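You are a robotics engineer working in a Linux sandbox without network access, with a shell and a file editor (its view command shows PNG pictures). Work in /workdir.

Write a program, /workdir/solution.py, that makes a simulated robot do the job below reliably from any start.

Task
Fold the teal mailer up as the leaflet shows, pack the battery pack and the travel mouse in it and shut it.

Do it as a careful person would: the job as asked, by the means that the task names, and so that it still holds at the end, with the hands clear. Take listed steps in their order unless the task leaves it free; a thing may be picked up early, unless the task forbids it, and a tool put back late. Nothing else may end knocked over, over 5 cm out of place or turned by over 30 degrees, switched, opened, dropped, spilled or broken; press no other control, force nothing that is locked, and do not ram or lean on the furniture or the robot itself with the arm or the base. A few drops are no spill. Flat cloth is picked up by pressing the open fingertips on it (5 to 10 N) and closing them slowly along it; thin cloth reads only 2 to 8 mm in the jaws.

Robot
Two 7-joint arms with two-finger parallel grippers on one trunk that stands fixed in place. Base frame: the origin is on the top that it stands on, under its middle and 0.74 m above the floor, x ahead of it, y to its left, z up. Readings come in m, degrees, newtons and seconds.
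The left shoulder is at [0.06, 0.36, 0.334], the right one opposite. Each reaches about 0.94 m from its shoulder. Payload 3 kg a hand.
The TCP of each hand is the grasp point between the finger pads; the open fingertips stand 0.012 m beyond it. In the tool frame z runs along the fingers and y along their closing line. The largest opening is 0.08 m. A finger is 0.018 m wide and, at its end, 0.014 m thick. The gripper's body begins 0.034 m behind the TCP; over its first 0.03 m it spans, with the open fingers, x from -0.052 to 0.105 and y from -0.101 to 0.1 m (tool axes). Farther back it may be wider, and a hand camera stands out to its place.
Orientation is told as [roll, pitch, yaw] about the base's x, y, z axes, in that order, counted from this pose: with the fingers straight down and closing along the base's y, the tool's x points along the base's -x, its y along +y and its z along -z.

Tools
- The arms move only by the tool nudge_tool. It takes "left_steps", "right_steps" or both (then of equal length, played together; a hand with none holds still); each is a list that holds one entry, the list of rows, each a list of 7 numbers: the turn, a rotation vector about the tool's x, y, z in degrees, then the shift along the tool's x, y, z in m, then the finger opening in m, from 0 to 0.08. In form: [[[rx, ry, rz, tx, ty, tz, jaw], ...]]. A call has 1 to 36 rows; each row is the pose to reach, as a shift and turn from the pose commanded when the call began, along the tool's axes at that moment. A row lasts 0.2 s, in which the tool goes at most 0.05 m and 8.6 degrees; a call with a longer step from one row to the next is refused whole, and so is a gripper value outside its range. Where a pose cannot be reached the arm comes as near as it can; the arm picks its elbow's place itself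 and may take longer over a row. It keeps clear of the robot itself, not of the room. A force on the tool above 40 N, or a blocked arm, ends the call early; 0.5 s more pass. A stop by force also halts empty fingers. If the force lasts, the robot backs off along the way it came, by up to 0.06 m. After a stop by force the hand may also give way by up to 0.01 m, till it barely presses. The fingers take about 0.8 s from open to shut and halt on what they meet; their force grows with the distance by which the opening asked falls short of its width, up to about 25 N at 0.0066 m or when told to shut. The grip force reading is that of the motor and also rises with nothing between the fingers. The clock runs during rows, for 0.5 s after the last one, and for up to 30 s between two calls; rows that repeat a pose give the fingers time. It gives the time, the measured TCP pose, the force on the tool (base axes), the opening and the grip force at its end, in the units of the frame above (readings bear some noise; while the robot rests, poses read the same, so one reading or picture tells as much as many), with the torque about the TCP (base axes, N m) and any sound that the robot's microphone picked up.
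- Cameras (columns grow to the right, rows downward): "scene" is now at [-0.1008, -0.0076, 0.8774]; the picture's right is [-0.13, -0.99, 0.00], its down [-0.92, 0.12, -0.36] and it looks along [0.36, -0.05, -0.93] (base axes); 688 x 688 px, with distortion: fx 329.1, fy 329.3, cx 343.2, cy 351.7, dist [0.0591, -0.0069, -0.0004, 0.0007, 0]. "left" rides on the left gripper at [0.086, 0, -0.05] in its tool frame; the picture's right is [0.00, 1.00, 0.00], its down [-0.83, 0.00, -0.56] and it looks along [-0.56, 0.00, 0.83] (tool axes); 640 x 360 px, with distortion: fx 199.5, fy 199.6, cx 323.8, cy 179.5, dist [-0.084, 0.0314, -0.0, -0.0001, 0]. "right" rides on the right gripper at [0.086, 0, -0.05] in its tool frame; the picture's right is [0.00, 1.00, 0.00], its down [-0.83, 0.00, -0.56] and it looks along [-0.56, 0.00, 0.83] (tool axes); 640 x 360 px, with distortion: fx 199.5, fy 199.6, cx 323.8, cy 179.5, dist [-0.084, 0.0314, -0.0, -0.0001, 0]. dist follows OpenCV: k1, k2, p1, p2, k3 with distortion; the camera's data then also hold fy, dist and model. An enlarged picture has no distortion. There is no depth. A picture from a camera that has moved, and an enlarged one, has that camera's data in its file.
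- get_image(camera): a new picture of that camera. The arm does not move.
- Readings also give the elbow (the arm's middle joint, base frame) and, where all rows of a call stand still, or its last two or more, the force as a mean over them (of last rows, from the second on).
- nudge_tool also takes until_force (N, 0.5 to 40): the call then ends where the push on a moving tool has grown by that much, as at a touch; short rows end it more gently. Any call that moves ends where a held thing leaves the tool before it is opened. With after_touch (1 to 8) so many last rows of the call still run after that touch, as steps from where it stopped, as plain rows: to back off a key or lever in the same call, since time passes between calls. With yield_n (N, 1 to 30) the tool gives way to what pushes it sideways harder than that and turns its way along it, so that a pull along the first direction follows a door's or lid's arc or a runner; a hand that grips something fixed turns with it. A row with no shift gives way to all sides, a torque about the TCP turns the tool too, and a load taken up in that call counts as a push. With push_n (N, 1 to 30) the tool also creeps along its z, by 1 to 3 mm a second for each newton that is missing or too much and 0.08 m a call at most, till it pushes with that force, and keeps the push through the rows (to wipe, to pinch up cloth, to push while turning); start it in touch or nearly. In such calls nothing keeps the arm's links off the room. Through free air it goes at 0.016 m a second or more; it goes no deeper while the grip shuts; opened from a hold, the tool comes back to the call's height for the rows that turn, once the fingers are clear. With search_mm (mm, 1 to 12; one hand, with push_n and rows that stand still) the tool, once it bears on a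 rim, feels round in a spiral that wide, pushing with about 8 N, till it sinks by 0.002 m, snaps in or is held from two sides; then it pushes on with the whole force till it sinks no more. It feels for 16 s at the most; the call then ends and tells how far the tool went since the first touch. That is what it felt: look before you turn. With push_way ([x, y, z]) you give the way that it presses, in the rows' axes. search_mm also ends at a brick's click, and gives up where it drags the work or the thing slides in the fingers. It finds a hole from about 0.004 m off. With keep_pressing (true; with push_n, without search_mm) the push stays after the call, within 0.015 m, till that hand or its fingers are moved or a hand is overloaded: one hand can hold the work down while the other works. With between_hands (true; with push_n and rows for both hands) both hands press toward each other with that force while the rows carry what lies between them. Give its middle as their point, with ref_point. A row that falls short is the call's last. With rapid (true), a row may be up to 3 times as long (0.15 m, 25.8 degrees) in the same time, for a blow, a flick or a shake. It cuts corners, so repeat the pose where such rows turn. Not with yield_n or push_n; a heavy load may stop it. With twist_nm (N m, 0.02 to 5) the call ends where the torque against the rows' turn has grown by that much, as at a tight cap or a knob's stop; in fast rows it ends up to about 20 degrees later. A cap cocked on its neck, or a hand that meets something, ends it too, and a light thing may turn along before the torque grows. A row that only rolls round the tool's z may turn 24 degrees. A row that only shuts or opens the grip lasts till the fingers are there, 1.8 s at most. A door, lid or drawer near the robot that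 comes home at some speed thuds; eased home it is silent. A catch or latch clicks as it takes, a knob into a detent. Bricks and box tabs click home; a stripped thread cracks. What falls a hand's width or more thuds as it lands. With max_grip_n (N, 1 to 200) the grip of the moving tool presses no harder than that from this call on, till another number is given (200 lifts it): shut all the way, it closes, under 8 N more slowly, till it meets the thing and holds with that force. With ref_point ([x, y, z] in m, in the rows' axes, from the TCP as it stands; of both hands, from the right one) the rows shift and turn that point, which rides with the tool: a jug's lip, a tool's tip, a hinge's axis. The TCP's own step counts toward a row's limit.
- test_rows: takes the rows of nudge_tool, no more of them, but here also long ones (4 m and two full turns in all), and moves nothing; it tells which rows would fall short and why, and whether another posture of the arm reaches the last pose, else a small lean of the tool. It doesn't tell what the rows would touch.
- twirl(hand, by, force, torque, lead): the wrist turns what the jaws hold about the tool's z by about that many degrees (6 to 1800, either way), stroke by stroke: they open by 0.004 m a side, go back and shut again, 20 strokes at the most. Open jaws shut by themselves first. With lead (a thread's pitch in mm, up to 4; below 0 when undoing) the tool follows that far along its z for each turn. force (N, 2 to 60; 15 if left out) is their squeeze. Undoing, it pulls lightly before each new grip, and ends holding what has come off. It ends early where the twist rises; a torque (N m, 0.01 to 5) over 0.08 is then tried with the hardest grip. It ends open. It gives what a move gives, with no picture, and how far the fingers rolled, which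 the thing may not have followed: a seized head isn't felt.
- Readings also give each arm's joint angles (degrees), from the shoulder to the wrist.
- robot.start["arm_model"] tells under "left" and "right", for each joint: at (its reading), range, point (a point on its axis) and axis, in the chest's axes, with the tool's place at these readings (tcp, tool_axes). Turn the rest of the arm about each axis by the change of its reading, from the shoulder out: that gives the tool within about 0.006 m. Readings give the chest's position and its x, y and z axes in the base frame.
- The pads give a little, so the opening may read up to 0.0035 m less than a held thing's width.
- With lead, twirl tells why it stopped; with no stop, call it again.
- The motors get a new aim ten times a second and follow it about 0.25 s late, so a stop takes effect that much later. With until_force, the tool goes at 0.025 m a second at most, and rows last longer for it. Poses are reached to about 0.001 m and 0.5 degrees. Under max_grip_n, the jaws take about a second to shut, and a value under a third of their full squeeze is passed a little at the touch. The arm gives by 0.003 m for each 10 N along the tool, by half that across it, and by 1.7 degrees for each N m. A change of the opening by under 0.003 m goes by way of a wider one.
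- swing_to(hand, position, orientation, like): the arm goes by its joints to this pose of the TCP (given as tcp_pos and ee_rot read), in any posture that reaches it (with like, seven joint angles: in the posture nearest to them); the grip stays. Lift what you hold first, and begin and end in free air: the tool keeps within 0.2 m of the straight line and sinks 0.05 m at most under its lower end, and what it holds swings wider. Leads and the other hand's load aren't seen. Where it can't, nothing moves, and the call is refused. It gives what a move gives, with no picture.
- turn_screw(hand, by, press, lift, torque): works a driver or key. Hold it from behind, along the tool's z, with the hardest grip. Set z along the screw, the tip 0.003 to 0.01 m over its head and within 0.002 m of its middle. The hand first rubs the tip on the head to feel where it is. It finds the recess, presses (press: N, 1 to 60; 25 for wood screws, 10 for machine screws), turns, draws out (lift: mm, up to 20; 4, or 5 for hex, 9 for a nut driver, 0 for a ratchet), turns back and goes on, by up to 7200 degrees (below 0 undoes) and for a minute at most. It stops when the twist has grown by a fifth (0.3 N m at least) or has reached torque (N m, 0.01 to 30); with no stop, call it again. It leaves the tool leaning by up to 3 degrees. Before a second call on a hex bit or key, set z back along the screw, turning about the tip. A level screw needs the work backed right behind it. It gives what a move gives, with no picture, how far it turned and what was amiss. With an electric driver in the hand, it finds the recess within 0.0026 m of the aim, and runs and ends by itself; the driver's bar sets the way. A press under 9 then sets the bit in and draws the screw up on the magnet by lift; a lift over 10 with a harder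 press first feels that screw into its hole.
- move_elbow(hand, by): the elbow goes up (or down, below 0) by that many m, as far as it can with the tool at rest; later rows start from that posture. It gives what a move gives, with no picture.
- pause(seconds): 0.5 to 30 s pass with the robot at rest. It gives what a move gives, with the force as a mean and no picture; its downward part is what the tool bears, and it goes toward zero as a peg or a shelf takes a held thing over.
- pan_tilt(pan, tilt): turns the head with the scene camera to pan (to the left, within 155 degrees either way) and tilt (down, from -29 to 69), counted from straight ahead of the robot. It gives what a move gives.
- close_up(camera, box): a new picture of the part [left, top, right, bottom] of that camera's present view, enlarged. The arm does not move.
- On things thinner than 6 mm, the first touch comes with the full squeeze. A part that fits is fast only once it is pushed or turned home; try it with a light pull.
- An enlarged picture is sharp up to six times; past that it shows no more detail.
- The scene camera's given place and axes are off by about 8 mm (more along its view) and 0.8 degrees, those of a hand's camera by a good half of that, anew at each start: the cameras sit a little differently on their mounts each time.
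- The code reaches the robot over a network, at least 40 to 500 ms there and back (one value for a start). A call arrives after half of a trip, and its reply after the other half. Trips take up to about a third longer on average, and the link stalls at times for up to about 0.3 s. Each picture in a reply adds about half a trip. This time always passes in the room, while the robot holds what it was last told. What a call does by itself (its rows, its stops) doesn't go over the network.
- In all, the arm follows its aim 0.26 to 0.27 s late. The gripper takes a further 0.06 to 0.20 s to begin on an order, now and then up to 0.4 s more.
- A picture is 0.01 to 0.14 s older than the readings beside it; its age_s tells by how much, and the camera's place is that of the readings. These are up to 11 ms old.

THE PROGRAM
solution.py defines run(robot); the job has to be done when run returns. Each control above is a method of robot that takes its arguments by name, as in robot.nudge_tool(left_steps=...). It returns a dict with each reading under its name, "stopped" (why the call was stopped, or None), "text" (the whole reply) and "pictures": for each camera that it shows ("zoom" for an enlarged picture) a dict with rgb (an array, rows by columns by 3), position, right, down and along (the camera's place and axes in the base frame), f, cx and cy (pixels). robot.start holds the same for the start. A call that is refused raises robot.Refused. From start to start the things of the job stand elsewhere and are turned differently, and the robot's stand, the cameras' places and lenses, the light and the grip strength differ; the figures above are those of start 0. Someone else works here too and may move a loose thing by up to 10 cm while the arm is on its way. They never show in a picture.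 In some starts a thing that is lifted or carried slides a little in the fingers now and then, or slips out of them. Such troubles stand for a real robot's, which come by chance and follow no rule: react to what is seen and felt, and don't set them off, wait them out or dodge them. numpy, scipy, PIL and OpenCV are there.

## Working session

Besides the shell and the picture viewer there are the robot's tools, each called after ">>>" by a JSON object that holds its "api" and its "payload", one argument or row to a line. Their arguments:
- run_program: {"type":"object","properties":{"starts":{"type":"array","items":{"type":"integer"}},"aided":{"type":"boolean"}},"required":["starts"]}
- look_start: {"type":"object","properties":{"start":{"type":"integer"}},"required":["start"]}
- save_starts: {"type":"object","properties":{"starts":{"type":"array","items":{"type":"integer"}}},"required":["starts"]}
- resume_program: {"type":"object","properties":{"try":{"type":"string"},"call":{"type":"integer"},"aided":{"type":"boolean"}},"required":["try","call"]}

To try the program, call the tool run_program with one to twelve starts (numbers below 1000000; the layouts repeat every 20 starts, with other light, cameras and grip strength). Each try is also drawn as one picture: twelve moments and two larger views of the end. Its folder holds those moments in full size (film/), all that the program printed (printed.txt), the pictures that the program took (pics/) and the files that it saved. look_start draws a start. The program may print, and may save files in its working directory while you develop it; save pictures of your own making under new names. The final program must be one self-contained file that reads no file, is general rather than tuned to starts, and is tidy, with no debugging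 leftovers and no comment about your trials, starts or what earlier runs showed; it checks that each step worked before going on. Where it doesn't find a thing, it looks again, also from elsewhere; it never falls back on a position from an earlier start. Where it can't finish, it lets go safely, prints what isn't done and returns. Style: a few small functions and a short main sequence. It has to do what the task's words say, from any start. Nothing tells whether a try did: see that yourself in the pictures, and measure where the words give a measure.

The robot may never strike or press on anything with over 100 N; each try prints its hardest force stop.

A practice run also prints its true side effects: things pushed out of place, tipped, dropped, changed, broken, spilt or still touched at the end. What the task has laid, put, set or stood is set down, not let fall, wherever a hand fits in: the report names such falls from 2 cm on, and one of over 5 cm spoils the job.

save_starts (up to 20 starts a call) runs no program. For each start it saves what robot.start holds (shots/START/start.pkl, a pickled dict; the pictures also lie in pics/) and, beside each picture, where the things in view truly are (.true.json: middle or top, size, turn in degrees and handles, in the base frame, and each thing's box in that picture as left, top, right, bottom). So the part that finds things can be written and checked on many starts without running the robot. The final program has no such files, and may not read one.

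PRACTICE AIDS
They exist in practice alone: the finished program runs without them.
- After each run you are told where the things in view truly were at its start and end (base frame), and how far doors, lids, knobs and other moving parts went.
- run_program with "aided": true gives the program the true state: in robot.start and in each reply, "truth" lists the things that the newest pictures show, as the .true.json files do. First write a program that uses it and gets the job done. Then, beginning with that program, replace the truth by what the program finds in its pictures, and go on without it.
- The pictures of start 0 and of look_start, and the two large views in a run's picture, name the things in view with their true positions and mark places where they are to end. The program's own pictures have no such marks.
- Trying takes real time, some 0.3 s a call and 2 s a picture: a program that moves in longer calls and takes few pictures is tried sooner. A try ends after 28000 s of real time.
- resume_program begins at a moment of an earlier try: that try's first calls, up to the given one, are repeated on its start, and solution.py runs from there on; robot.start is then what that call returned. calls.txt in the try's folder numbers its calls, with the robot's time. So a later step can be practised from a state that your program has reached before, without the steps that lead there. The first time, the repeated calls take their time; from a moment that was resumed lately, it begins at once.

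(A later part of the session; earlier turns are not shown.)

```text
truly, parts that move: teal mailer right front ear turns from 90 (shut) to 0 (open) degrees: -0 at the start, -23.1 to 161.2 on the way, 89.5 at the end; teal mailer front wall turns from 90 (shut) to 0 (open) degrees: 0 at the start, 0 to 146.4 on the way, 90.4 at the end; teal mailer left front ear turns from 90 (shut) to 0 (open) degrees: -0 at the start, -23.1 to 162.4 on the way, 89.5 at the end; teal mailer right outer wall turns from 90 (shut) to 0 (open) degrees: -0 at the start, -0.1 to 90.5 on the way, 89.5 at the end; teal mailer left inner wall turns from 90 (shut) to 0 (open) degrees: 0 at the start, 0 to 111 on the way, 92.2 at the end; teal mailer right wall top turns from 90 (shut) to 0 (open) degrees: 0 at the start, -0.4 to 90 on the way, 87.6 at the end; teal mailer right inner wall turns from 90 (shut) to 0 (open) degrees: 0 at the start, 0 to 110.1 on the way, 91.7 at the end; teal mailer left wall top turns from 90 (shut) to 0 (open) degrees: 0 at the start, -0.2 to 89.9 on the way, 87.1 at the end
The mailer is folded, packed and shut.

start 10: the program ran to its end; ended at 1089 s after 481 calls; force stops 1, the hardest at 40 N; side effects: none; picture: runs/070_start10/film.png
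truly, at the start (base frame, m): teal mailer middle [0.255, -0.092, 0.002], turned 103.0 degrees; battery pack middle [0.289, 0.181, 0.008], turned -7.0 degrees; teal mailer inside top [0.251, -0.093, 0.003], turned 103.0 degrees; travel mouse middle [0.305, -0.43, 0.013], turned 96.0 degrees; teal mailer left inner wall middle [0.296, -0.273, 0.002], turned to 0.0 degrees (shut 90.0, open 0.0); teal mailer left wall top middle [0.289, -0.242, 0.002], turned to 0.0 degrees (shut 90.0, open 0.0); teal mailer left front ear middle [0.36, -0.182, 0.002], turned to -0.0 degrees (shut 90.0, open 0.0); teal mailer left outer wall middle [0.282, -0.21, 0.002], turned to -0.0 degrees (shut 90.0, open 0.0); teal mailer right front ear middle [0.309, 0.034, 0.002], turned to -0.0 degrees (shut 90.0, open 0.0); teal mailer front wall middle [0.336, -0.074, 0.002], turned to 0.0 degrees (shut 90.0, open 0.0); teal mailer left back ear middle [0.2, -0.219, 0.002], turned to 0.0 degrees (shut 90.0, open 0.0)
truly, at the end (base frame, m): teal mailer middle [0.401, -0.001, 0.002], turned -90.0 degrees; teal mailer right wall top middle [0.401, -0.088, 0.061], turned to 88.3 degrees (shut 90.0, open 0.0); teal mailer left wall top middle [0.401, 0.087, 0.061], turned to 89.3 degrees (shut 90.0, open 0.0); teal mailer right outer wall middle [0.401, -0.092, 0.031], turned to 89.5 degrees (shut 90.0, open 0.0); teal mailer left outer wall middle [0.401, 0.09, 0.031], turned to 89.5 degrees (shut 90.0, open 0.0); teal mailer right inner wall middle [0.401, -0.085, 0.032], turned to 91.0 degrees (shut 90.0, open 0.0); teal mailer left inner wall middle [0.401, 0.083, 0.032], turned to 90.0 degrees (shut 90.0, open 0.0); teal mailer left lid wing middle [0.405, 0.076, 0.037], turned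 to 96.5 degrees (shut 90.0, open 0.0); teal mailer right lid wing middle [0.405, -0.076, 0.037], turned to 102.4 degrees (shut 90.0, open 0.0); teal mailer lid middle [0.405, -0.001, 0.058], turned to 94.4 degrees (shut 90.0, open 0.0); teal mailer back wall middle [0.456, -0.001, 0.031], turned to 88.1 degrees (shut 90.0, open 0.0); teal mailer tuck flap middle [0.351, 0.0, 0.03], turned to 84.8 degrees (shut 90.0, open 0.0); teal mailer front wall middle [0.347, 0.0, 0.031], turned to 90.2 degrees (shut 90.0, open 0.0); red trackball ball middle [0.146, -0.561, 0.024], turned 171.0 degrees; small white dish middle [0.146, -0.561, 0.01], turned 171.0 degrees
truly, parts that move: teal mailer left inner wall turns from 90 (shut) to 0 (open) degrees: 0 at the start, 0 to 109.6 on the way, 90 at the end; teal mailer left wall top turns from 90 (shut) to 0 (open) degrees: 0 at the start, -0.2 to 98 on the way, 89.3 at the end; teal mailer left front ear turns from 90 (shut) to 0 (open) degrees: -0 at the start, -23.2 to 163.5 on the way, 89.5 at the end; teal mailer left outer wall turns from 90 (shut) to 0 (open) degrees: -0 at the start, -0 to 90.5 on the way, 89.5 at the end; teal mailer right front ear turns from 90 (shut) to 0 (open) degrees: -0 at the start, -23.2 to 163.2 on the way, 89.5 at the end; teal mailer front wall turns from 90 (shut) to 0 (open) degrees: 0 at the start, 0 to 146.4 on the way, 90.2 at the end; teal mailer left back ear turns from 90 (shut) to 0 (open) degrees: 0 at the start, 0 to 163.9 on the way, 89.4 at the end; teal mailer right inner wall turns from 90 (shut) to 0 (open) degrees: 0 at the start, 0 to 110.7 on the way, 91 at the end
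The mailer is folded, packed and shut.

start 11: the program ran to its end; ended at 1093 s after 466 calls; force stops 1, the hardest at 40 N; side effects: none; picture: runs/070_start11/film.png
truly, at the start (base frame, m): teal mailer middle [0.266, -0.035, 0.002], turned 61.0 degrees; battery pack middle [0.392, 0.258, 0.008], turned -176.0 degrees; teal mailer inside top [0.262, -0.033, 0.003], turned 61.0 degrees; travel mouse middle [0.287, -0.378, 0.013], turned 95.0 degrees; teal mailer left front ear middle [0.283, -0.172, 0.002], turned to -0.0 degrees (shut 90.0, open 0.0); teal mailer front wall middle [0.338, -0.076, 0.002], turned to 0.0 degrees (shut 90.0, open 0.0); teal mailer right front ear middle [0.392, 0.022, 0.002], turned to -0.0 degrees (shut 90.0, open 0.0); teal mailer right inner wall middle [0.357, 0.127, 0.002], turned to 0.0 degrees (shut 90.0, open 0.0)
truly, at the end (base frame, m): teal mailer left wall top middle [0.402, 0.088, 0.06], turned to 91.7 degrees (shut 90.0, open 0.0); teal mailer right wall top middle [0.401, -0.087, 0.061], turned to 90.1 degrees (shut 90.0, open 0.0); teal mailer left outer wall middle [0.402, 0.091, 0.031], turned to 89.5 degrees (shut 90.0, open 0.0); teal mailer right outer wall middle [0.401, -0.091, 0.031], turned to 89.5 degrees (shut 90.0, open 0.0); teal mailer left inner wall middle [0.402, 0.084, 0.031], turned to 87.6 degrees (shut 90.0, open 0.0); teal mailer right inner wall middle [0.401, -0.083, 0.032], turned to 89.2 degrees (shut 90.0, open 0.0); teal mailer left lid wing middle [0.405, 0.077, 0.037], turned to 97.0 degrees (shut 90.0, open 0.0); teal mailer right lid wing middle [0.404, -0.074, 0.037], turned to 102.4 degrees (shut 90.0, open 0.0); teal mailer lid middle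 [0.404, 0.0, 0.058], turned to 93.7 degrees (shut 90.0, open 0.0); teal mailer back wall middle [0.456, 0.0, 0.031], turned to 88.8 degrees (shut 90.0, open 0.0); red trackball ball middle [0.114, -0.493, 0.024], turned -147.0 degrees; teal mailer tuck flap middle [0.351, 0.001, 0.03], turned to 85.6 degrees (shut 90.0, open 0.0); teal mailer front wall middle [0.347, 0.001, 0.031], turned to 90.3 degrees (shut 90.0, open 0.0); small white dish middle [0.114, -0.493, 0.01], turned -147.0 degrees
truly, parts that move: teal mailer left front ear turns from 90 (shut) to 0 (open) degrees: -0 at the start, -24.7 to 166.2 on the way, 89.5 at the end; teal mailer front wall turns from 90 (shut) to 0 (open) degrees: 0 at the start, 0 to 145.2 on the way, 90.3 at the end; teal mailer right front ear turns from 90 (shut) to 0 (open) degrees: -0 at the start, -24.7 to 162.6 on the way, 89.5 at the end; teal mailer right inner wall turns from 90 (shut) to 0 (open) degrees: 0 at the start, 0 to 110.8 on the way, 89.2 at the end; teal mailer right wall top turns from 90 (shut) to 0 (open) degrees: 0 at the start, -0.4 to 93.4 on the way, 90.1 at the end; teal mailer right outer wall turns from 90 (shut) to 0 (open) degrees: -0 at the start, -0 to 90.5 on the way, 89.5 at the end; teal mailer right back ear turns from 90 (shut) to 0 (open) degrees: 0 at the start, 0 to 164.9 on the way, 89.4 at the end; teal mailer right lid wing turns from 90 (shut) to 0 (open) degrees: 0 at the start, 0 to 171.9 on the way, 102.4 at the end
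The mailer is folded, packed and shut.

start 13: the program ran to its end; ended at 1116 s after 506 calls; force stops 0; side effects: none; picture: runs/070_start13/film.png
truly, at the start (base frame, m): teal mailer middle [0.331, -0.098, 0.002], turned 126.0 degrees; battery pack middle [0.352, 0.16, 0.008], turned 147.0 degrees; teal mailer inside top [0.328, -0.1, 0.003], turned 126.0 degrees; travel mouse middle [0.305, -0.48, 0.013], turned 96.0 degrees; teal mailer front wall middle [0.398, -0.049, 0.002], turned to 0.0 degrees (shut 90.0, open 0.0); teal mailer left front ear middle [0.463, -0.139, 0.002], turned to -0.0 degrees (shut 90.0, open 0.0); teal mailer right front ear middle [0.332, 0.04, 0.002], turned to -0.0 degrees (shut 90.0, open 0.0); teal mailer left inner wall middle [0.44, -0.248, 0.002], turned to 0.0 degrees (shut 90.0, open 0.0); teal mailer left outer wall middle [0.402, -0.195, 0.002], turned to -0.0 degrees (shut 90.0, open 0.0); teal mailer left wall top middle [0.421, -0.222, 0.002], turned to 0.0 degrees (shut 90.0, open 0.0); teal mailer right outer wall middle [0.26, 0.0, 0.002], turned to -0.0 degrees (shut 90.0, open 0.0); teal mailer right wall top middle [0.241, 0.026, 0.002], turned to 0.0 degrees (shut 90.0, open 0.0); teal mailer left back ear middle [0.33, -0.236, 0.002], turned to 0.0 degrees (shut 90.0, open 0.0); teal mailer right inner wall middle [0.222, 0.052, 0.002], turned to 0.0 degrees (shut 90.0, open 0.0); teal mailer left lid wing middle [0.256, -0.277, 0.002], turned to 0.0 degrees (shut 90.0, open 0.0); teal mailer back wall middle [0.264, -0.147, 0.002], turned to -0.0 degrees (shut 90.0, open 0.0)
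truly, at the end (base frame, m): teal mailer middle [0.398, -0.003, 0.002], turned -90.0 degrees; battery pack middle [0.402, -0.037, 0.011], turned 180.0 degrees; travel mouse middle [0.399, 0.018, 0.016], turned 89.0 degrees; teal mailer right wall top middle [0.398, -0.091, 0.061], turned to 87.8 degrees (shut 90.0, open 0.0); teal mailer right lid wing middle [0.403, -0.078, 0.074], turned to 100.6 degrees (shut 90.0, open 0.0); teal mailer left wall top middle [0.398, 0.085, 0.06], turned to 92.3 degrees (shut 90.0, open 0.0); teal mailer left lid wing middle [0.403, 0.074, 0.074], turned to 96.0 degrees (shut 90.0, open 0.0); teal mailer right outer wall middle [0.398, -0.094, 0.031], turned to 89.5 degrees (shut 90.0, open 0.0); teal mailer right back ear middle [0.431, -0.091, 0.032], turned to 89.4 degrees (shut 90.0, open 0.0); teal mailer left outer wall middle [0.398, 0.088, 0.031], turned to 89.5 degrees (shut 90.0, open 0.0); teal mailer right inner wall middle [0.398, -0.087, 0.032], turned to 91.5 degrees (shut 90.0, open 0.0); teal mailer left back ear middle [0.431, 0.085, 0.032], turned to 89.4 degrees (shut 90.0, open 0.0); teal mailer right front ear middle [0.366, -0.09, 0.031], turned to 89.4 degrees (shut 90.0, open 0.0); teal mailer left inner wall middle [0.398, 0.081, 0.031], turned to 87.0 degrees (shut 90.0, open 0.0); teal mailer left front ear middle [0.366, 0.085, 0.031], turned to 89.4 degrees (shut 90.0, open 0.0); teal mailer tuck flap middle [0.349, -0.003, 0.131], turned to 15.7 degrees (shut 90.0, open 0.0)
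truly, parts that move: teal mailer front wall turns from 90 (shut) to 0 (open) degrees: 0 at the start, 0 to 146.1 on the way, 86.6 at the end; teal mailer left front ear turns from 90 (shut) to 0 (open) degrees: -0 at the start, -27.4 to 162 on the way, 89.4 at the end; teal mailer right front ear turns from 90 (shut) to 0 (open) degrees: -0 at the start, -27.4 to 163 on the way, 89.4 at the end; teal mailer left inner wall turns from 90 (shut) to 0 (open) degrees: 0 at the start, 0 to 109.4 on the way, 87 at the end; teal mailer left outer wall turns from 90 (shut) to 0 (open) degrees: -0 at the start, -0 to 90.5 on the way, 89.5 at the end; teal mailer left wall top turns from 90 (shut) to 0 (open) degrees: 0 at the start, -0.2 to 94.6 on the way, 92.3 at the end; teal mailer right outer wall turns from 90 (shut) to 0 (open) degrees: -0 at the start, -0 to 90.5 on the way, 89.5 at the end; teal mailer right wall top turns from 90 (shut) to 0 (open) degrees: 0 at the start, -0.5 to 90.5 on the way, 87.8 at the end
The mailer is folded, packed and shut.

start 17: the program ran to its end; ended at 900 s after 465 calls; force stops 0; side effects: none; picture: runs/070_start17/film.png
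truly, at the start (base frame, m): teal mailer middle [0.305, -0.087, 0.002], turned 103.0 degrees; battery pack middle [0.339, 0.166, 0.008], turned 170.0 degrees; teal mailer inside top [0.301, -0.088, 0.003], turned 103.0 degrees; travel mouse middle [0.305, -0.48, 0.013], turned 96.0 degrees; teal mailer left inner wall middle [0.348, -0.268, 0.002], turned to 0.0 degrees (shut 90.0, open 0.0); teal mailer left wall top middle [0.34, -0.236, 0.002], turned to 0.0 degrees (shut 90.0, open 0.0); teal mailer left front ear middle [0.411, -0.176, 0.002], turned to -0.0 degrees (shut 90.0, open 0.0); teal mailer left outer wall middle [0.333, -0.204, 0.002], turned to -0.0 degrees (shut 90.0, open 0.0); teal mailer left back ear middle [0.251, -0.214, 0.002], turned to 0.0 degrees (shut 90.0, open 0.0); teal mailer front wall middle [0.386, -0.068, 0.002], turned to 0.0 degrees (shut 90.0, open 0.0); teal mailer right front ear middle [0.36, 0.04, 0.002], turned to -0.0 degrees (shut 90.0, open 0.0)
truly, at the end (base frame, m): teal mailer middle [0.402, 0.001, 0.002], turned -91.0 degrees; teal mailer left wall top middle [0.403, 0.089, 0.061], turned to 88.4 degrees (shut 90.0, open 0.0); teal mailer right wall top middle [0.401, -0.087, 0.061], turned to 87.7 degrees (shut 90.0, open 0.0); teal mailer left outer wall middle [0.403, 0.092, 0.031], turned to 89.5 degrees (shut 90.0, open 0.0); teal mailer right outer wall middle [0.401, -0.09, 0.031], turned to 89.5 degrees (shut 90.0, open 0.0); teal mailer left inner wall middle [0.403, 0.085, 0.032], turned to 90.9 degrees (shut 90.0, open 0.0); teal mailer left lid wing middle [0.406, 0.078, 0.037], turned to 96.7 degrees (shut 90.0, open 0.0); teal mailer right inner wall middle [0.401, -0.083, 0.032], turned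 to 91.6 degrees (shut 90.0, open 0.0); teal mailer right lid wing middle [0.404, -0.074, 0.037], turned to 102.2 degrees (shut 90.0, open 0.0); teal mailer lid middle [0.405, 0.001, 0.058], turned to 93.5 degrees (shut 90.0, open 0.0); teal mailer back wall middle [0.457, 0.0, 0.031], turned to 89.0 degrees (shut 90.0, open 0.0); teal mailer tuck flap middle [0.352, 0.002, 0.03], turned to 85.8 degrees (shut 90.0, open 0.0); teal mailer front wall middle [0.348, 0.002, 0.031], turned to 89.6 degrees (shut 90.0, open 0.0); red trackball ball middle [0.101, -0.564, 0.024], turned 166.0 degrees
truly, parts that move: teal mailer left inner wall turns from 90 (shut) to 0 (open) degrees: 0 at the start, 0 to 109.1 on the way, 90.9 at the end; teal mailer left wall top turns from 90 (shut) to 0 (open) degrees: 0 at the start, -0.2 to 96.5 on the way, 88.4 at the end; teal mailer left front ear turns from 90 (shut) to 0 (open) degrees: -0 at the start, -22 to 164.4 on the way, 89.5 at the end; teal mailer left outer wall turns from 90 (shut) to 0 (open) degrees: -0 at the start, -0 to 90.5 on the way, 89.5 at the end; teal mailer left back ear turns from 90 (shut) to 0 (open) degrees: 0 at the start, 0 to 164.6 on the way, 89.8 at the end; teal mailer front wall turns from 90 (shut) to 0 (open) degrees: 0 at the start, 0 to 146 on the way, 89.6 at the end; teal mailer right front ear turns from 90 (shut) to 0 (open) degrees: -0 at the start, -22 to 161.1 on the way, 89.5 at the end; teal mailer right inner wall turns from 90 (shut) to 0 (open) degrees: 0 at the start, 0 to 112.4 on the way, 91.6 at the end
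The mailer is folded, packed and shut.

start 18: the program ran to its end; ended at 1131 s after 493 calls; force stops 0; side effects: none; picture: runs/070_start18/film.png
truly, at the start (base frame, m): teal mailer middle [0.28, -0.054, 0.002], turned 87.0 degrees; battery pack middle [0.104, 0.174, 0.008], turned -4.0 degrees; teal mailer inside top [0.276, -0.054, 0.003], turned 87.0 degrees; travel mouse middle [0.305, -0.38, 0.013], turned 96.0 degrees; teal mailer left front ear middle [0.356, -0.169, 0.002], turned to -0.0 degrees (shut 90.0, open 0.0); teal mailer left inner wall middle [0.27, -0.239, 0.002], turned to 0.0 degrees (shut 90.0, open 0.0); teal mailer left wall top middle [0.272, -0.207, 0.002], turned to 0.0 degrees (shut 90.0, open 0.0); teal mailer left outer wall middle [0.274, -0.174, 0.002], turned to -0.0 degrees (shut 90.0, open 0.0); teal mailer right front ear middle [0.368, 0.053, 0.002], turned to -0.0 degrees (shut 90.0, open 0.0); teal mailer front wall middle [0.363, -0.058, 0.002], turned to 0.0 degrees (shut 90.0, open 0.0); teal mailer left back ear middle [0.192, -0.161, 0.002], turned to 0.0 degrees (shut 90.0, open 0.0); teal mailer right outer wall middle [0.286, 0.066, 0.002], turned to -0.0 degrees (shut 90.0, open 0.0); teal mailer right wall top middle [0.288, 0.099, 0.002], turned to 0.0 degrees (shut 90.0, open 0.0); teal mailer right inner wall middle [0.29, 0.131, 0.002], turned to 0.0 degrees (shut 90.0, open 0.0); teal mailer back wall middle [0.196, -0.05, 0.002], turned to -0.0 degrees (shut 90.0, open 0.0); teal mailer left lid wing middle [0.109, -0.146, 0.002], turned to 0.0 degrees (shut 90.0, open 0.0)
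truly, at the end (base frame, m): teal mailer middle [0.399, -0.003, 0.002], turned -90.0 degrees; teal mailer right wall top middle [0.399, -0.091, 0.061], turned to 88.2 degrees (shut 90.0, open 0.0); teal mailer left wall top middle [0.4, 0.085, 0.06], turned to 93.2 degrees (shut 90.0, open 0.0); teal mailer right outer wall middle [0.399, -0.094, 0.031], turned to 89.5 degrees (shut 90.0, open 0.0); teal mailer left outer wall middle [0.4, 0.088, 0.031], turned to 89.5 degrees (shut 90.0, open 0.0); teal mailer right inner wall middle [0.399, -0.087, 0.032], turned to 91.1 degrees (shut 90.0, open 0.0); teal mailer right lid wing middle [0.401, -0.078, 0.037], turned to 100.9 degrees (shut 90.0, open 0.0); teal mailer left inner wall middle [0.4, 0.081, 0.031], turned to 86.1 degrees (shut 90.0, open 0.0); teal mailer left lid wing middle [0.402, 0.075, 0.037], turned to 95.1 degrees (shut 90.0, open 0.0); teal mailer lid middle [0.401, -0.003, 0.058], turned to 92.9 degrees (shut 90.0, open 0.0); teal mailer back wall middle [0.453, -0.003, 0.031], turned to 89.6 degrees (shut 90.0, open 0.0); teal mailer tuck flap middle [0.349, -0.003, 0.03], turned to 86.5 degrees (shut 90.0, open 0.0); teal mailer front wall middle [0.345, -0.003, 0.031], turned to 90.0 degrees (shut 90.0, open 0.0); red trackball ball middle [0.133, -0.527, 0.024], turned -153.0 degrees; small white dish middle [0.133, -0.527, 0.01], turned -153.0 degrees
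truly, parts that move: teal mailer left front ear turns from 90 (shut) to 0 (open) degrees: -0 at the start, -22 to 163.3 on the way, 89.5 at the end; teal mailer left inner wall turns from 90 (shut) to 0 (open) degrees: 0 at the start, 0 to 109.6 on the way, 86.1 at the end; teal mailer left wall top turns from 90 (shut) to 0 (open) degrees: 0 at the start, -0.2 to 96.1 on the way, 93.2 at the end; teal mailer left outer wall turns from 90 (shut) to 0 (open) degrees: -0 at the start, -0 to 90.5 on the way, 89.5 at the end; teal mailer right front ear turns from 90 (shut) to 0 (open) degrees: -0 at the start, -22 to 163.8 on the way, 89.5 at the end; teal mailer front wall turns from 90 (shut) to 0 (open) degrees: 0 at the start, 0 to 145.9 on the way, 90 at the end; teal mailer left back ear turns from 90 (shut) to 0 (open) degrees: 0 at the start, 0 to 163.7 on the way, 89.7 at the end; teal mailer right outer wall turns from 90 (shut) to 0 (open) degrees: -0 at the start, -0 to 90.5 on the way, 89.5 at the end
The mailer is folded, packed and shut.

start 19: the program ran to its end; ended at 113 s after 84 calls; force stops 0; side effects: none; picture: runs/070_start19/film.png
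truly, at the start (base frame, m): teal mailer middle [0.344, -0.028, 0.002], turned 117.0 degrees; battery pack middle [0.414, 0.239, 0.008], turned 117.0 degrees; teal mailer inside top [0.34, -0.03, 0.003], turned 117.0 degrees; travel mouse middle [0.249, -0.382, 0.013], turned 96.0 degrees; teal mailer left inner wall middle [0.429, -0.193, 0.002], turned to 0.0 degrees (shut 90.0, open 0.0); teal mailer front wall middle [0.418, 0.01, 0.002], turned to 0.0 degrees (shut 90.0, open 0.0); teal mailer left wall top middle [0.414, -0.164, 0.002], turned to 0.0 degrees (shut 90.0, open 0.0); teal mailer right front ear middle [0.366, 0.108, 0.002], turned to -0.0 degrees (shut 90.0, open 0.0); teal mailer left front ear middle [0.468, -0.089, 0.002], turned to -0.0 degrees (shut 90.0, open 0.0); teal mailer left outer wall middle [0.399, -0.135, 0.002], turned to -0.0 degrees (shut 90.0, open 0.0); teal mailer left back ear middle [0.322, -0.165, 0.002], turned to 0.0 degrees (shut 90.0, open 0.0); teal mailer right outer wall middle [0.288, 0.079, 0.002], turned to -0.0 degrees (shut 90.0, open 0.0); teal mailer right wall top middle [0.273, 0.108, 0.002], turned to 0.0 degrees (shut 90.0, open 0.0); teal mailer left lid wing middle [0.242, -0.194, 0.002], turned to 0.0 degrees (shut 90.0, open 0.0); teal mailer right inner wall middle [0.259, 0.137, 0.002], turned to 0.0 degrees (shut 90.0, open 0.0); teal mailer back wall middle [0.269, -0.066, 0.002], turned to -0.0 degrees (shut 90.0, open 0.0)
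truly, at the end (base frame, m): teal mailer middle [0.344, -0.028, 0.002], turned 117.0 degrees; battery pack middle [0.414, 0.239, 0.008], turned 117.0 degrees; teal mailer inside top [0.34, -0.03, 0.003], turned 117.0 degrees; travel mouse middle [0.249, -0.382, 0.013], turned 96.0 degrees; teal mailer left inner wall middle [0.429, -0.193, 0.002], turned to 0.0 degrees (shut 90.0, open 0.0); teal mailer left wall top middle [0.414, -0.164, 0.002], turned to 0.0 degrees (shut 90.0, open 0.0); teal mailer left back ear middle [0.322, -0.165, 0.002], turned to 0.0 degrees (shut 90.0, open 0.0); teal mailer left outer wall middle [0.399, -0.135, 0.002], turned to -0.0 degrees (shut 90.0, open 0.0); teal mailer left lid wing middle [0.242, -0.194, 0.002], turned to 0.0 degrees (shut 90.0, open 0.0); teal mailer right front ear middle [0.366, 0.108, 0.002], turned to -0.0 degrees (shut 90.0, open 0.0); teal mailer left front ear middle [0.468, -0.089, 0.002], turned to -0.0 degrees (shut 90.0, open 0.0); teal mailer right inner wall middle [0.259, 0.137, 0.002], turned to 0.0 degrees (shut 90.0, open 0.0); teal mailer right wall top middle [0.273, 0.108, 0.002], turned to 0.0 degrees (shut 90.0, open 0.0); red trackball ball middle [0.172, -0.515, 0.024], turned -159.0 degrees; teal mailer right outer wall middle [0.288, 0.079, 0.002], turned to -0.0 degrees (shut 90.0, open 0.0); small white dish middle [0.172, -0.515, 0.01], turned -159.0 degrees
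truly, parts that move: teal mailer left inner wall turns from 90 (shut) to 0 (open) degrees: 0 at the start, 0 to 0 on the way, 0 at the end; teal mailer front wall turns from 90 (shut) to 0 (open) degrees: 0 at the start, 0 to 0 on the way, 0 at the end; teal mailer left wall top turns from 90 (shut) to 0 (open) degrees: 0 at the start, 0 to 0 on the way, 0 at the end; teal mailer right front ear turns from 90 (shut) to 0 (open) degrees: -0 at the start, -0 to -0 on the way, -0 at the end; teal mailer left front ear turns from 90 (shut) to 0 (open) degrees: -0 at the start, -0 to -0 on the way, -0 at the end; teal mailer left outer wall turns from 90 (shut) to 0 (open) degrees: -0 at the start, -0 to -0 on the way, -0 at the end; teal mailer left back ear turns from 90 (shut) to 0 (open) degrees: 0 at the start, 0 to 0 on the way, 0 at the end; teal mailer right outer wall turns from 90 (shut) to 0 (open) degrees: -0 at the start, -0 to -0 on the way, -0 at the end
Stopped: the battery pack could not be taken. Not done: clearing the work area, the front wall, the ears, the back wall and the left side, the right side, packing the battery pack, packing the travel mouse, the left wing, the tuck and the right wing, shutting the lid.
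```

```bash
cd /workdir; ls; ls runs | tail -20; wc -l dev/*.py solution.py; cat dev/show.sh; cat dev/mk.sh
```

```text
__pycache__
dev
pics
runs
shots
show_true.py
solution.py
start0
068_start3
069_start0
069_start11
069_start12
069_start15
069_start16
069_start3
069_start9
070_start1
070_start10
070_start11
070_start13
070_start17
070_start18
070_start19
070_start2
070_start4
070_start5
070_start7
070_start8
    77 dev/aid.py
   244 dev/base.py
    10 dev/crop.py
    17 dev/d1.py
     5 dev/d2.py
    12 dev/d3.py
     5 dev/d4.py
     5 dev/d5.py
     3 dev/d6.py
    29 dev/dry.py
    28 dev/e1.py
    13 dev/e2.py
    12 dev/ed.py
    13 dev/fing.py
    52 dev/head.py
   156 dev/items.py
   278 dev/job.py
    40 dev/kin.py
    95 dev/lib0.py
    12 dev/lint.py
    54 dev/mock.py
    14 dev/mont.py
    74 dev/parts.py
    74 dev/parts_old3.py
     5 dev/r.py
     5 dev/r_full.py
    23 dev/rect.py
   553 dev/steps.py
   225 dev/steps_old1.py
   602 dev/steps_old2.py
   596 dev/steps_old3.py
    18 dev/t1.py
    17 dev/top.py
     7 dev/v1.py
     9 dev/v10.py
     9 dev/v11.py
    15 dev/v2.py
    21 dev/v3.py
    18 dev/v4.py
     7 dev/v5.py
    18 dev/v6.py
    21 dev/v7.py
    12 dev/v8.py
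    19 dev/v9.py
    10 dev/vhead.py
   226 dev/vision.py
    31 dev/vt.py
  1586 solution.py
  5375 total
sed 's/ q\[/ q[/; s/ 0\.002\] / /; s/  */ /g; s/, /,/g; s/tilt0//; s/the commanded pose is now.*//' $(ls runs/$1/log.txt runs/$1/printed.txt 2>/dev/null) | grep -v "^{" | cut -c1-${2:-150}
cd /workdir; cat dev/head.py dev/base.py dev/vision.py dev/items.py dev/steps.py dev/job.py dev/aid.py > solution.py; python dev/lint.py $1
```

```bash
cd /workdir; cat dev/head.py dev/base.py
```

```text
"""Fold the teal mailer, pack the battery pack and the travel mouse in it, and shut it."""
import re
from collections import namedtuple

import cv2
import numpy as np
from scipy.optimize import least_squares, minimize
from scipy.spatial.transform import Rotation

X, Y, Z = np.eye(3)
MM = 0.001

# The robot, in m.
HANDS = ("left", "right")
SHOULDER = {"left": np.array([0.06, 0.36, 0.334]), "right": np.array([0.06, -0.36, 0.334])}
NEAREST = 0.325              # a wrist any closer to its own base than this is cramped
FINGERS_DOWN = np.diag([-1.0, 1.0, -1.0])
TIP = 12.3 * MM              # fingertips beyond the TCP
HALF_WIDE = 9 * MM           # half a finger's width
FINGER = 14 * MM             # a finger's thickness
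TOE = (-HALF_WIDE, 0, TIP)   # the edge of the shut fingertips that faces away from the camera
WIDE_OPEN = 0.08
GIVE = np.array([0.15, 0.15, 0.3]) * MM    # how far the arm gives per newton, in tool axes
HOVER = 0.10
PIVOT = np.array([0.37, -0.04, 0.0])       # where the blank is turned round
SWEEP = 0.285                              # and the room that this takes

# The mailer, in mm: x along its length, y towards the lid, from the middle of its floor.
CARD = 3.0
HALF_DEEP, WALL = 54.0, 58.3
EAR_CREASE, EAR = 87.5, 50.3
SIDE_CREASE, OUTER, WALL_TOP, INNER = 90.7, 59.3, 6.5, 57.8
RIM = OUTER + CARD           # height of the finished side walls
HINGE = 60.2                 # height of the lid's crease once the back wall is up
LID, LID_END = 105.0, 217.0  # the lid's depth; the way from the back wall's crease to the tuck's end
WING_CREASE = 80.0

# What is to be packed, in mm: its size, how high over the table it is gripped, and its place along the mailer.
Kind = namedtuple("Kind", "name length width height low place")
BATTERY, MOUSE = Kind("battery pack", 54, 32, 16, 6.5, 33), Kind("travel mouse", 87, 52, 26, 9, -22)
Grasp = namedtuple("Grasp", "hand pose width lean")

# The pictures.
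TEAL = 0.08                  # card is at least this much more cyan than red, for its brightness
MOUNT_ERROR = np.array([0.008, 0.008, 0.008, 0.005, 0.005, 0.005])
CELL = 0.004
TABLE_GRID = np.moveaxis(np.mgrid[-0.06:0.66:CELL, -0.66:0.66:CELL, 0:1][..., 0], 0, 2)
BENCH = np.s_[40:115, 70:290]              # the cells of that grid in front of the robot
Edges = namedtuple("Edges", "view owner marks across level weight")
Colours = namedtuple("Colours", "wood foreign orange pale")


class Trouble(Exception):
    """A step did not work out."""


def tries(failure, count=3):
    """Counts the tries of a step; the loop is left on success, and running out of them is a Trouble."""
    yield from range(count)
    raise Trouble(failure)


def sin(deg):
    return np.sin(np.radians(deg))


def cos(deg):
    return np.cos(np.radians(deg))


def unit(v):
    return np.asarray(v, float) / np.linalg.norm(v)


def unit_rows(a):
    return a / np.maximum(np.linalg.norm(a, axis=1, keepdims=True), 1e-9)


def distance(a, b):
    return np.linalg.norm((a - b)[:2])


def turn(axis, deg):
    return Rotation.from_rotvec(unit(axis) * np.radians(deg)).as_matrix()


def heading(v):
    return np.degrees(np.arctan2(v[1], v[0]))


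def wrap(deg, middle=0.0):
    return (deg - middle + 180) % 360 - 180 + middle


def other(hand):
    return "left" if hand == "right" else "right"


def side_of(hand):
    return 1 if hand == "left" else -1


def nearer_hand(point):
    return "left" if point[1] > 0 else "right"


def axes(wrist, camera):
    """Tool axes with the wrist that way from the fingers and the camera on that side."""
    z = -unit(wrist)
    x = unit(camera - z * (z @ camera))
    return np.column_stack([x, np.cross(z, x), z])


def leaning(R, *leans):
    """Tool axes R tipped, in turn, towards each level direction by its angle."""
    for way, deg in leans:
        R = turn(np.cross(Z, way), deg) @ R
    return R


def placed(point, R, spot=(0, 0, TIP)):
    """The tool pose that puts a spot of the hand (tool axes) at a point."""
    return point - R @ np.asarray(spot, float), R


def standing(point, R, jaw=0.0):
    """The tool pose with the fingertips over a point and their lowest corner at its height."""
    rise = abs(R[2, 0]) * HALF_WIDE + abs(R[2, 1]) * (jaw / 2 + FINGER)
    return placed(point + Z * rise, R)


def shifted(pose, by):
    return (pose[0] + by, *pose[1:])


def wrist_roll(hand, point, camera):
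    """The last joint's angle for an upright hand at a point with its camera on that side."""
    return wrap(side_of(hand) * (heading(-camera) - heading(point - SHOULDER[hand])), -45)


class Frame:
    """A place on the table with a heading; points in it are given in mm."""

    def __init__(self, origin, yaw):
        self.origin = np.array([origin[0], origin[1], 0.0])
        self.yaw = yaw
        self.R = turn(Z, yaw)
        self.x, self.y = self.R[:, 0], self.R[:, 1]

    def at(self, x, y, z=0.0):
        return self.origin + self.R @ np.array([x, y, z]) * MM

    def local(self, point):
        return (point - self.origin) @ self.R / MM

    def side(self, hand):
        """Which way along x that hand's arm lies."""
        return np.sign(self.x[1]) * side_of(hand)


class Rig:
    """The robot, moved by poses in the base frame: (position, axes) or (position, axes, jaw)."""

    def __init__(self, robot):
        self.robot = robot
        self.now = robot.start
        self.told = {}
        self.jaw = {h: float(np.clip(self.gap(h), 0, WIDE_OPEN)) for h in HANDS}
        self.settle(*HANDS)

    def pose(self, hand):
        R = Rotation.from_euler("xyz", self.now[hand + "_ee_rot"], degrees=True).as_matrix()
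        return np.array(self.now[hand + "_tcp_pos"]), R @ FINGERS_DOWN

    def force(self, hand):
        return np.array(self.now[hand + "_contact_force"])

    def gap(self, hand):
        return self.now[hand + "_finger_gap"]

    def holds(self, hand, thickness):
        """Whether the jaws have shut on something about that many mm thick."""
        return self.jaw[hand] == 0 and abs(self.gap(hand) / MM - thickness) < min(6.0, 0.6 * thickness)

    def settle(self, *hands):
        for hand in hands:
            self.told[hand] = self.pose(hand)

    def aim(self, hand):
        """The commanded pose; after a push it is worked out from how far the arm has given."""
        p, R = self.pose(hand)
        return self.told.get(hand) or (p - R @ (GIVE * (R.T @ self.force(hand))), R)

    def rows(self, hand, way, step, spin):
        (p, R), jaw, rows = self.aim(hand), self.jaw[hand], []
        for pose in way:
            q, Q = pose[:2]
            jaw = pose[2] if len(pose) > 2 else jaw
            twist = Rotation.from_matrix(R.T @ Q).as_rotvec()
            need = max(np.linalg.norm(q - p) / step, np.degrees(np.linalg.norm(twist)) / spin)
            count = max(1, int(np.ceil(need - 1e-6)))
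            for part in np.arange(1, count + 1) / count:
                rows.append((p + (q - p) * part, R @ Rotation.from_rotvec(twist * part).as_matrix(), jaw))
            p, R = q, Q
        return rows

    def move(self, ways, step=0.03, spin=8.0, push_way=None, carrying=False, **options):
        """Lead each hand through its poses; tells whether they got through without a stop."""
        paths = {hand: self.rows(hand, way, step, spin) for hand, way in ways.items()}
        length, first, load = max(map(len, paths.values())), 0, sum(map(self.gap, ways))
        while first < length:
            call, ends = dict(options), {}
            for hand, path in paths.items():
                p, R = self.aim(hand)
                part = [path[min(i, len(path) - 1)] for i in range(first, min(first + 36, length))]
                call[hand + "_steps"] = [[[*Rotation.from_matrix(R.T @ Q).as_rotvec(degrees=True).tolist(),
                                           *(R.T @ (q - p)).tolist(), float(jaw)] for q, Q, jaw in part]]
                ends[hand] = part[-1]
                if push_way is not None:
                    call["push_way"] = (R.T @ push_way).tolist()
            self.now = self.robot.nudge_tool(**call)
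            for hand, (q, Q, self.jaw[hand]) in ends.items():
                if "push_n" in options:
                    self.told.pop(hand, None)
                elif hand in self.told:
                    self.told[hand] = q, Q
                elif np.linalg.norm(self.force(hand)) < 2.5:
                    self.settle(hand)
            first += 36
            if self.now["stopped"] or "out of reach" in self.now["text"]:
                self.settle(*self.told)
                # What only slides in the jaws is reported as lost too; then the move goes on.
                slid = re.search(r"row (\d+).*left the tool", self.now["stopped"] or "")
                if not slid or carrying and sum(map(self.gap, ways)) < 0.6 * load:
                    return False
                first += max(1, int(slid[1]) - 2) - 36
        return True

    def go(self, hand, *way, **options):
        return self.move({hand: way}, **options)

    def grip(self, hand, jaw, **options):
        return self.go(hand, (*self.aim(hand), jaw), **options)

    def push(self, hand, way, newtons, seconds=1.4, **options):
        return self.go(hand, *[self.aim(hand)] * round(seconds / 0.2), push_way=way, push_n=newtons, **options)

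    def wait(self, seconds):
        self.now = self.robot.pause(seconds=seconds)

    def posture(self, hand, p, R):
        """Joint angles for a pose with the elbow as nearly straight up as the joints' ranges allow."""
        arm = self.robot.start["arm_model"][hand]
        chest, (low, high) = np.array(self.robot.start["chest position"]), np.array(arm["range"]).T
        low[2], high[2] = -72, 69
        bearing = heading(p - SHOULDER[hand]) * side_of(hand)
        wish, weight = np.array([-bearing, 20, 0, 150, 0, 20, 0]), np.array([3, 1, 3, 0, 1, 1, 0]) / 100

        def miss(q):
            tcp, tool = np.array(arm["tcp"]), np.array(arm["tool_axes"]).T
            turns = Rotation.from_rotvec(np.array(arm["axis"]) * (q - arm["at"])[:, None], degrees=True).as_matrix()
            for point, T in zip(arm["point"][::-1], turns[::-1]):
                tcp, tool = point + T @ (tcp - point), T @ tool
            return np.r_[(chest + tcp - p) * 200, (tool - R).ravel() * 40, (q - wish) * weight]

        guesses = [wish + [0, 0, 0, 0, wrist, 0, wrap(wrist_roll(hand, p, R[:, 0]) - wrist, -45)] for wrist in (0, 80, -80)]
        fits = [least_squares(miss, np.clip(q, low + 9, high - 9), bounds=(low + 8, high - 5), max_nfev=50) for q in guesses]
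        return min(fits, key=lambda fit: fit.cost).x

    def swing(self, hand, pose):
        """Take a hand through free air; if the direct way is refused, by way of its stand-by place."""
        try:
            self.swing_straight(hand, pose)
        except self.robot.Refused:
            self.stand_by(hand)
            self.swing_straight(hand, pose)

    def swing_straight(self, hand, pose):
        p, R = pose[:2]
        rpy, like = Rotation.from_matrix(R @ FINGERS_DOWN).as_euler("xyz", degrees=True), self.posture(hand, p, R)
        for _ in range(2):
            self.now = self.robot.swing_to(hand=hand, position=p.tolist(), orientation=rpy.tolist(), like=like.tolist())
            self.settle(hand)
            if self.now["stopped"]:
                self.settle(*self.told)
            elif np.abs(self.now[hand + "_joint angles"] - like).max() < 45:
                return
        if self.now["stopped"]:
            raise Trouble(f"the {hand} arm met something on its way")

    def stand_by(self, *hands):
        """Put hands out of the way, their cameras on the table."""
        for hand in hands:
            pose = np.array([0.42, 0.34 * side_of(hand), 0.24]), axes(Z, turn(Z, 45 * side_of(hand)) @ X)
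            if np.linalg.norm(self.pose(hand)[0] - pose[0]) > 0.005:
                self.swing_straight(hand, pose)
```

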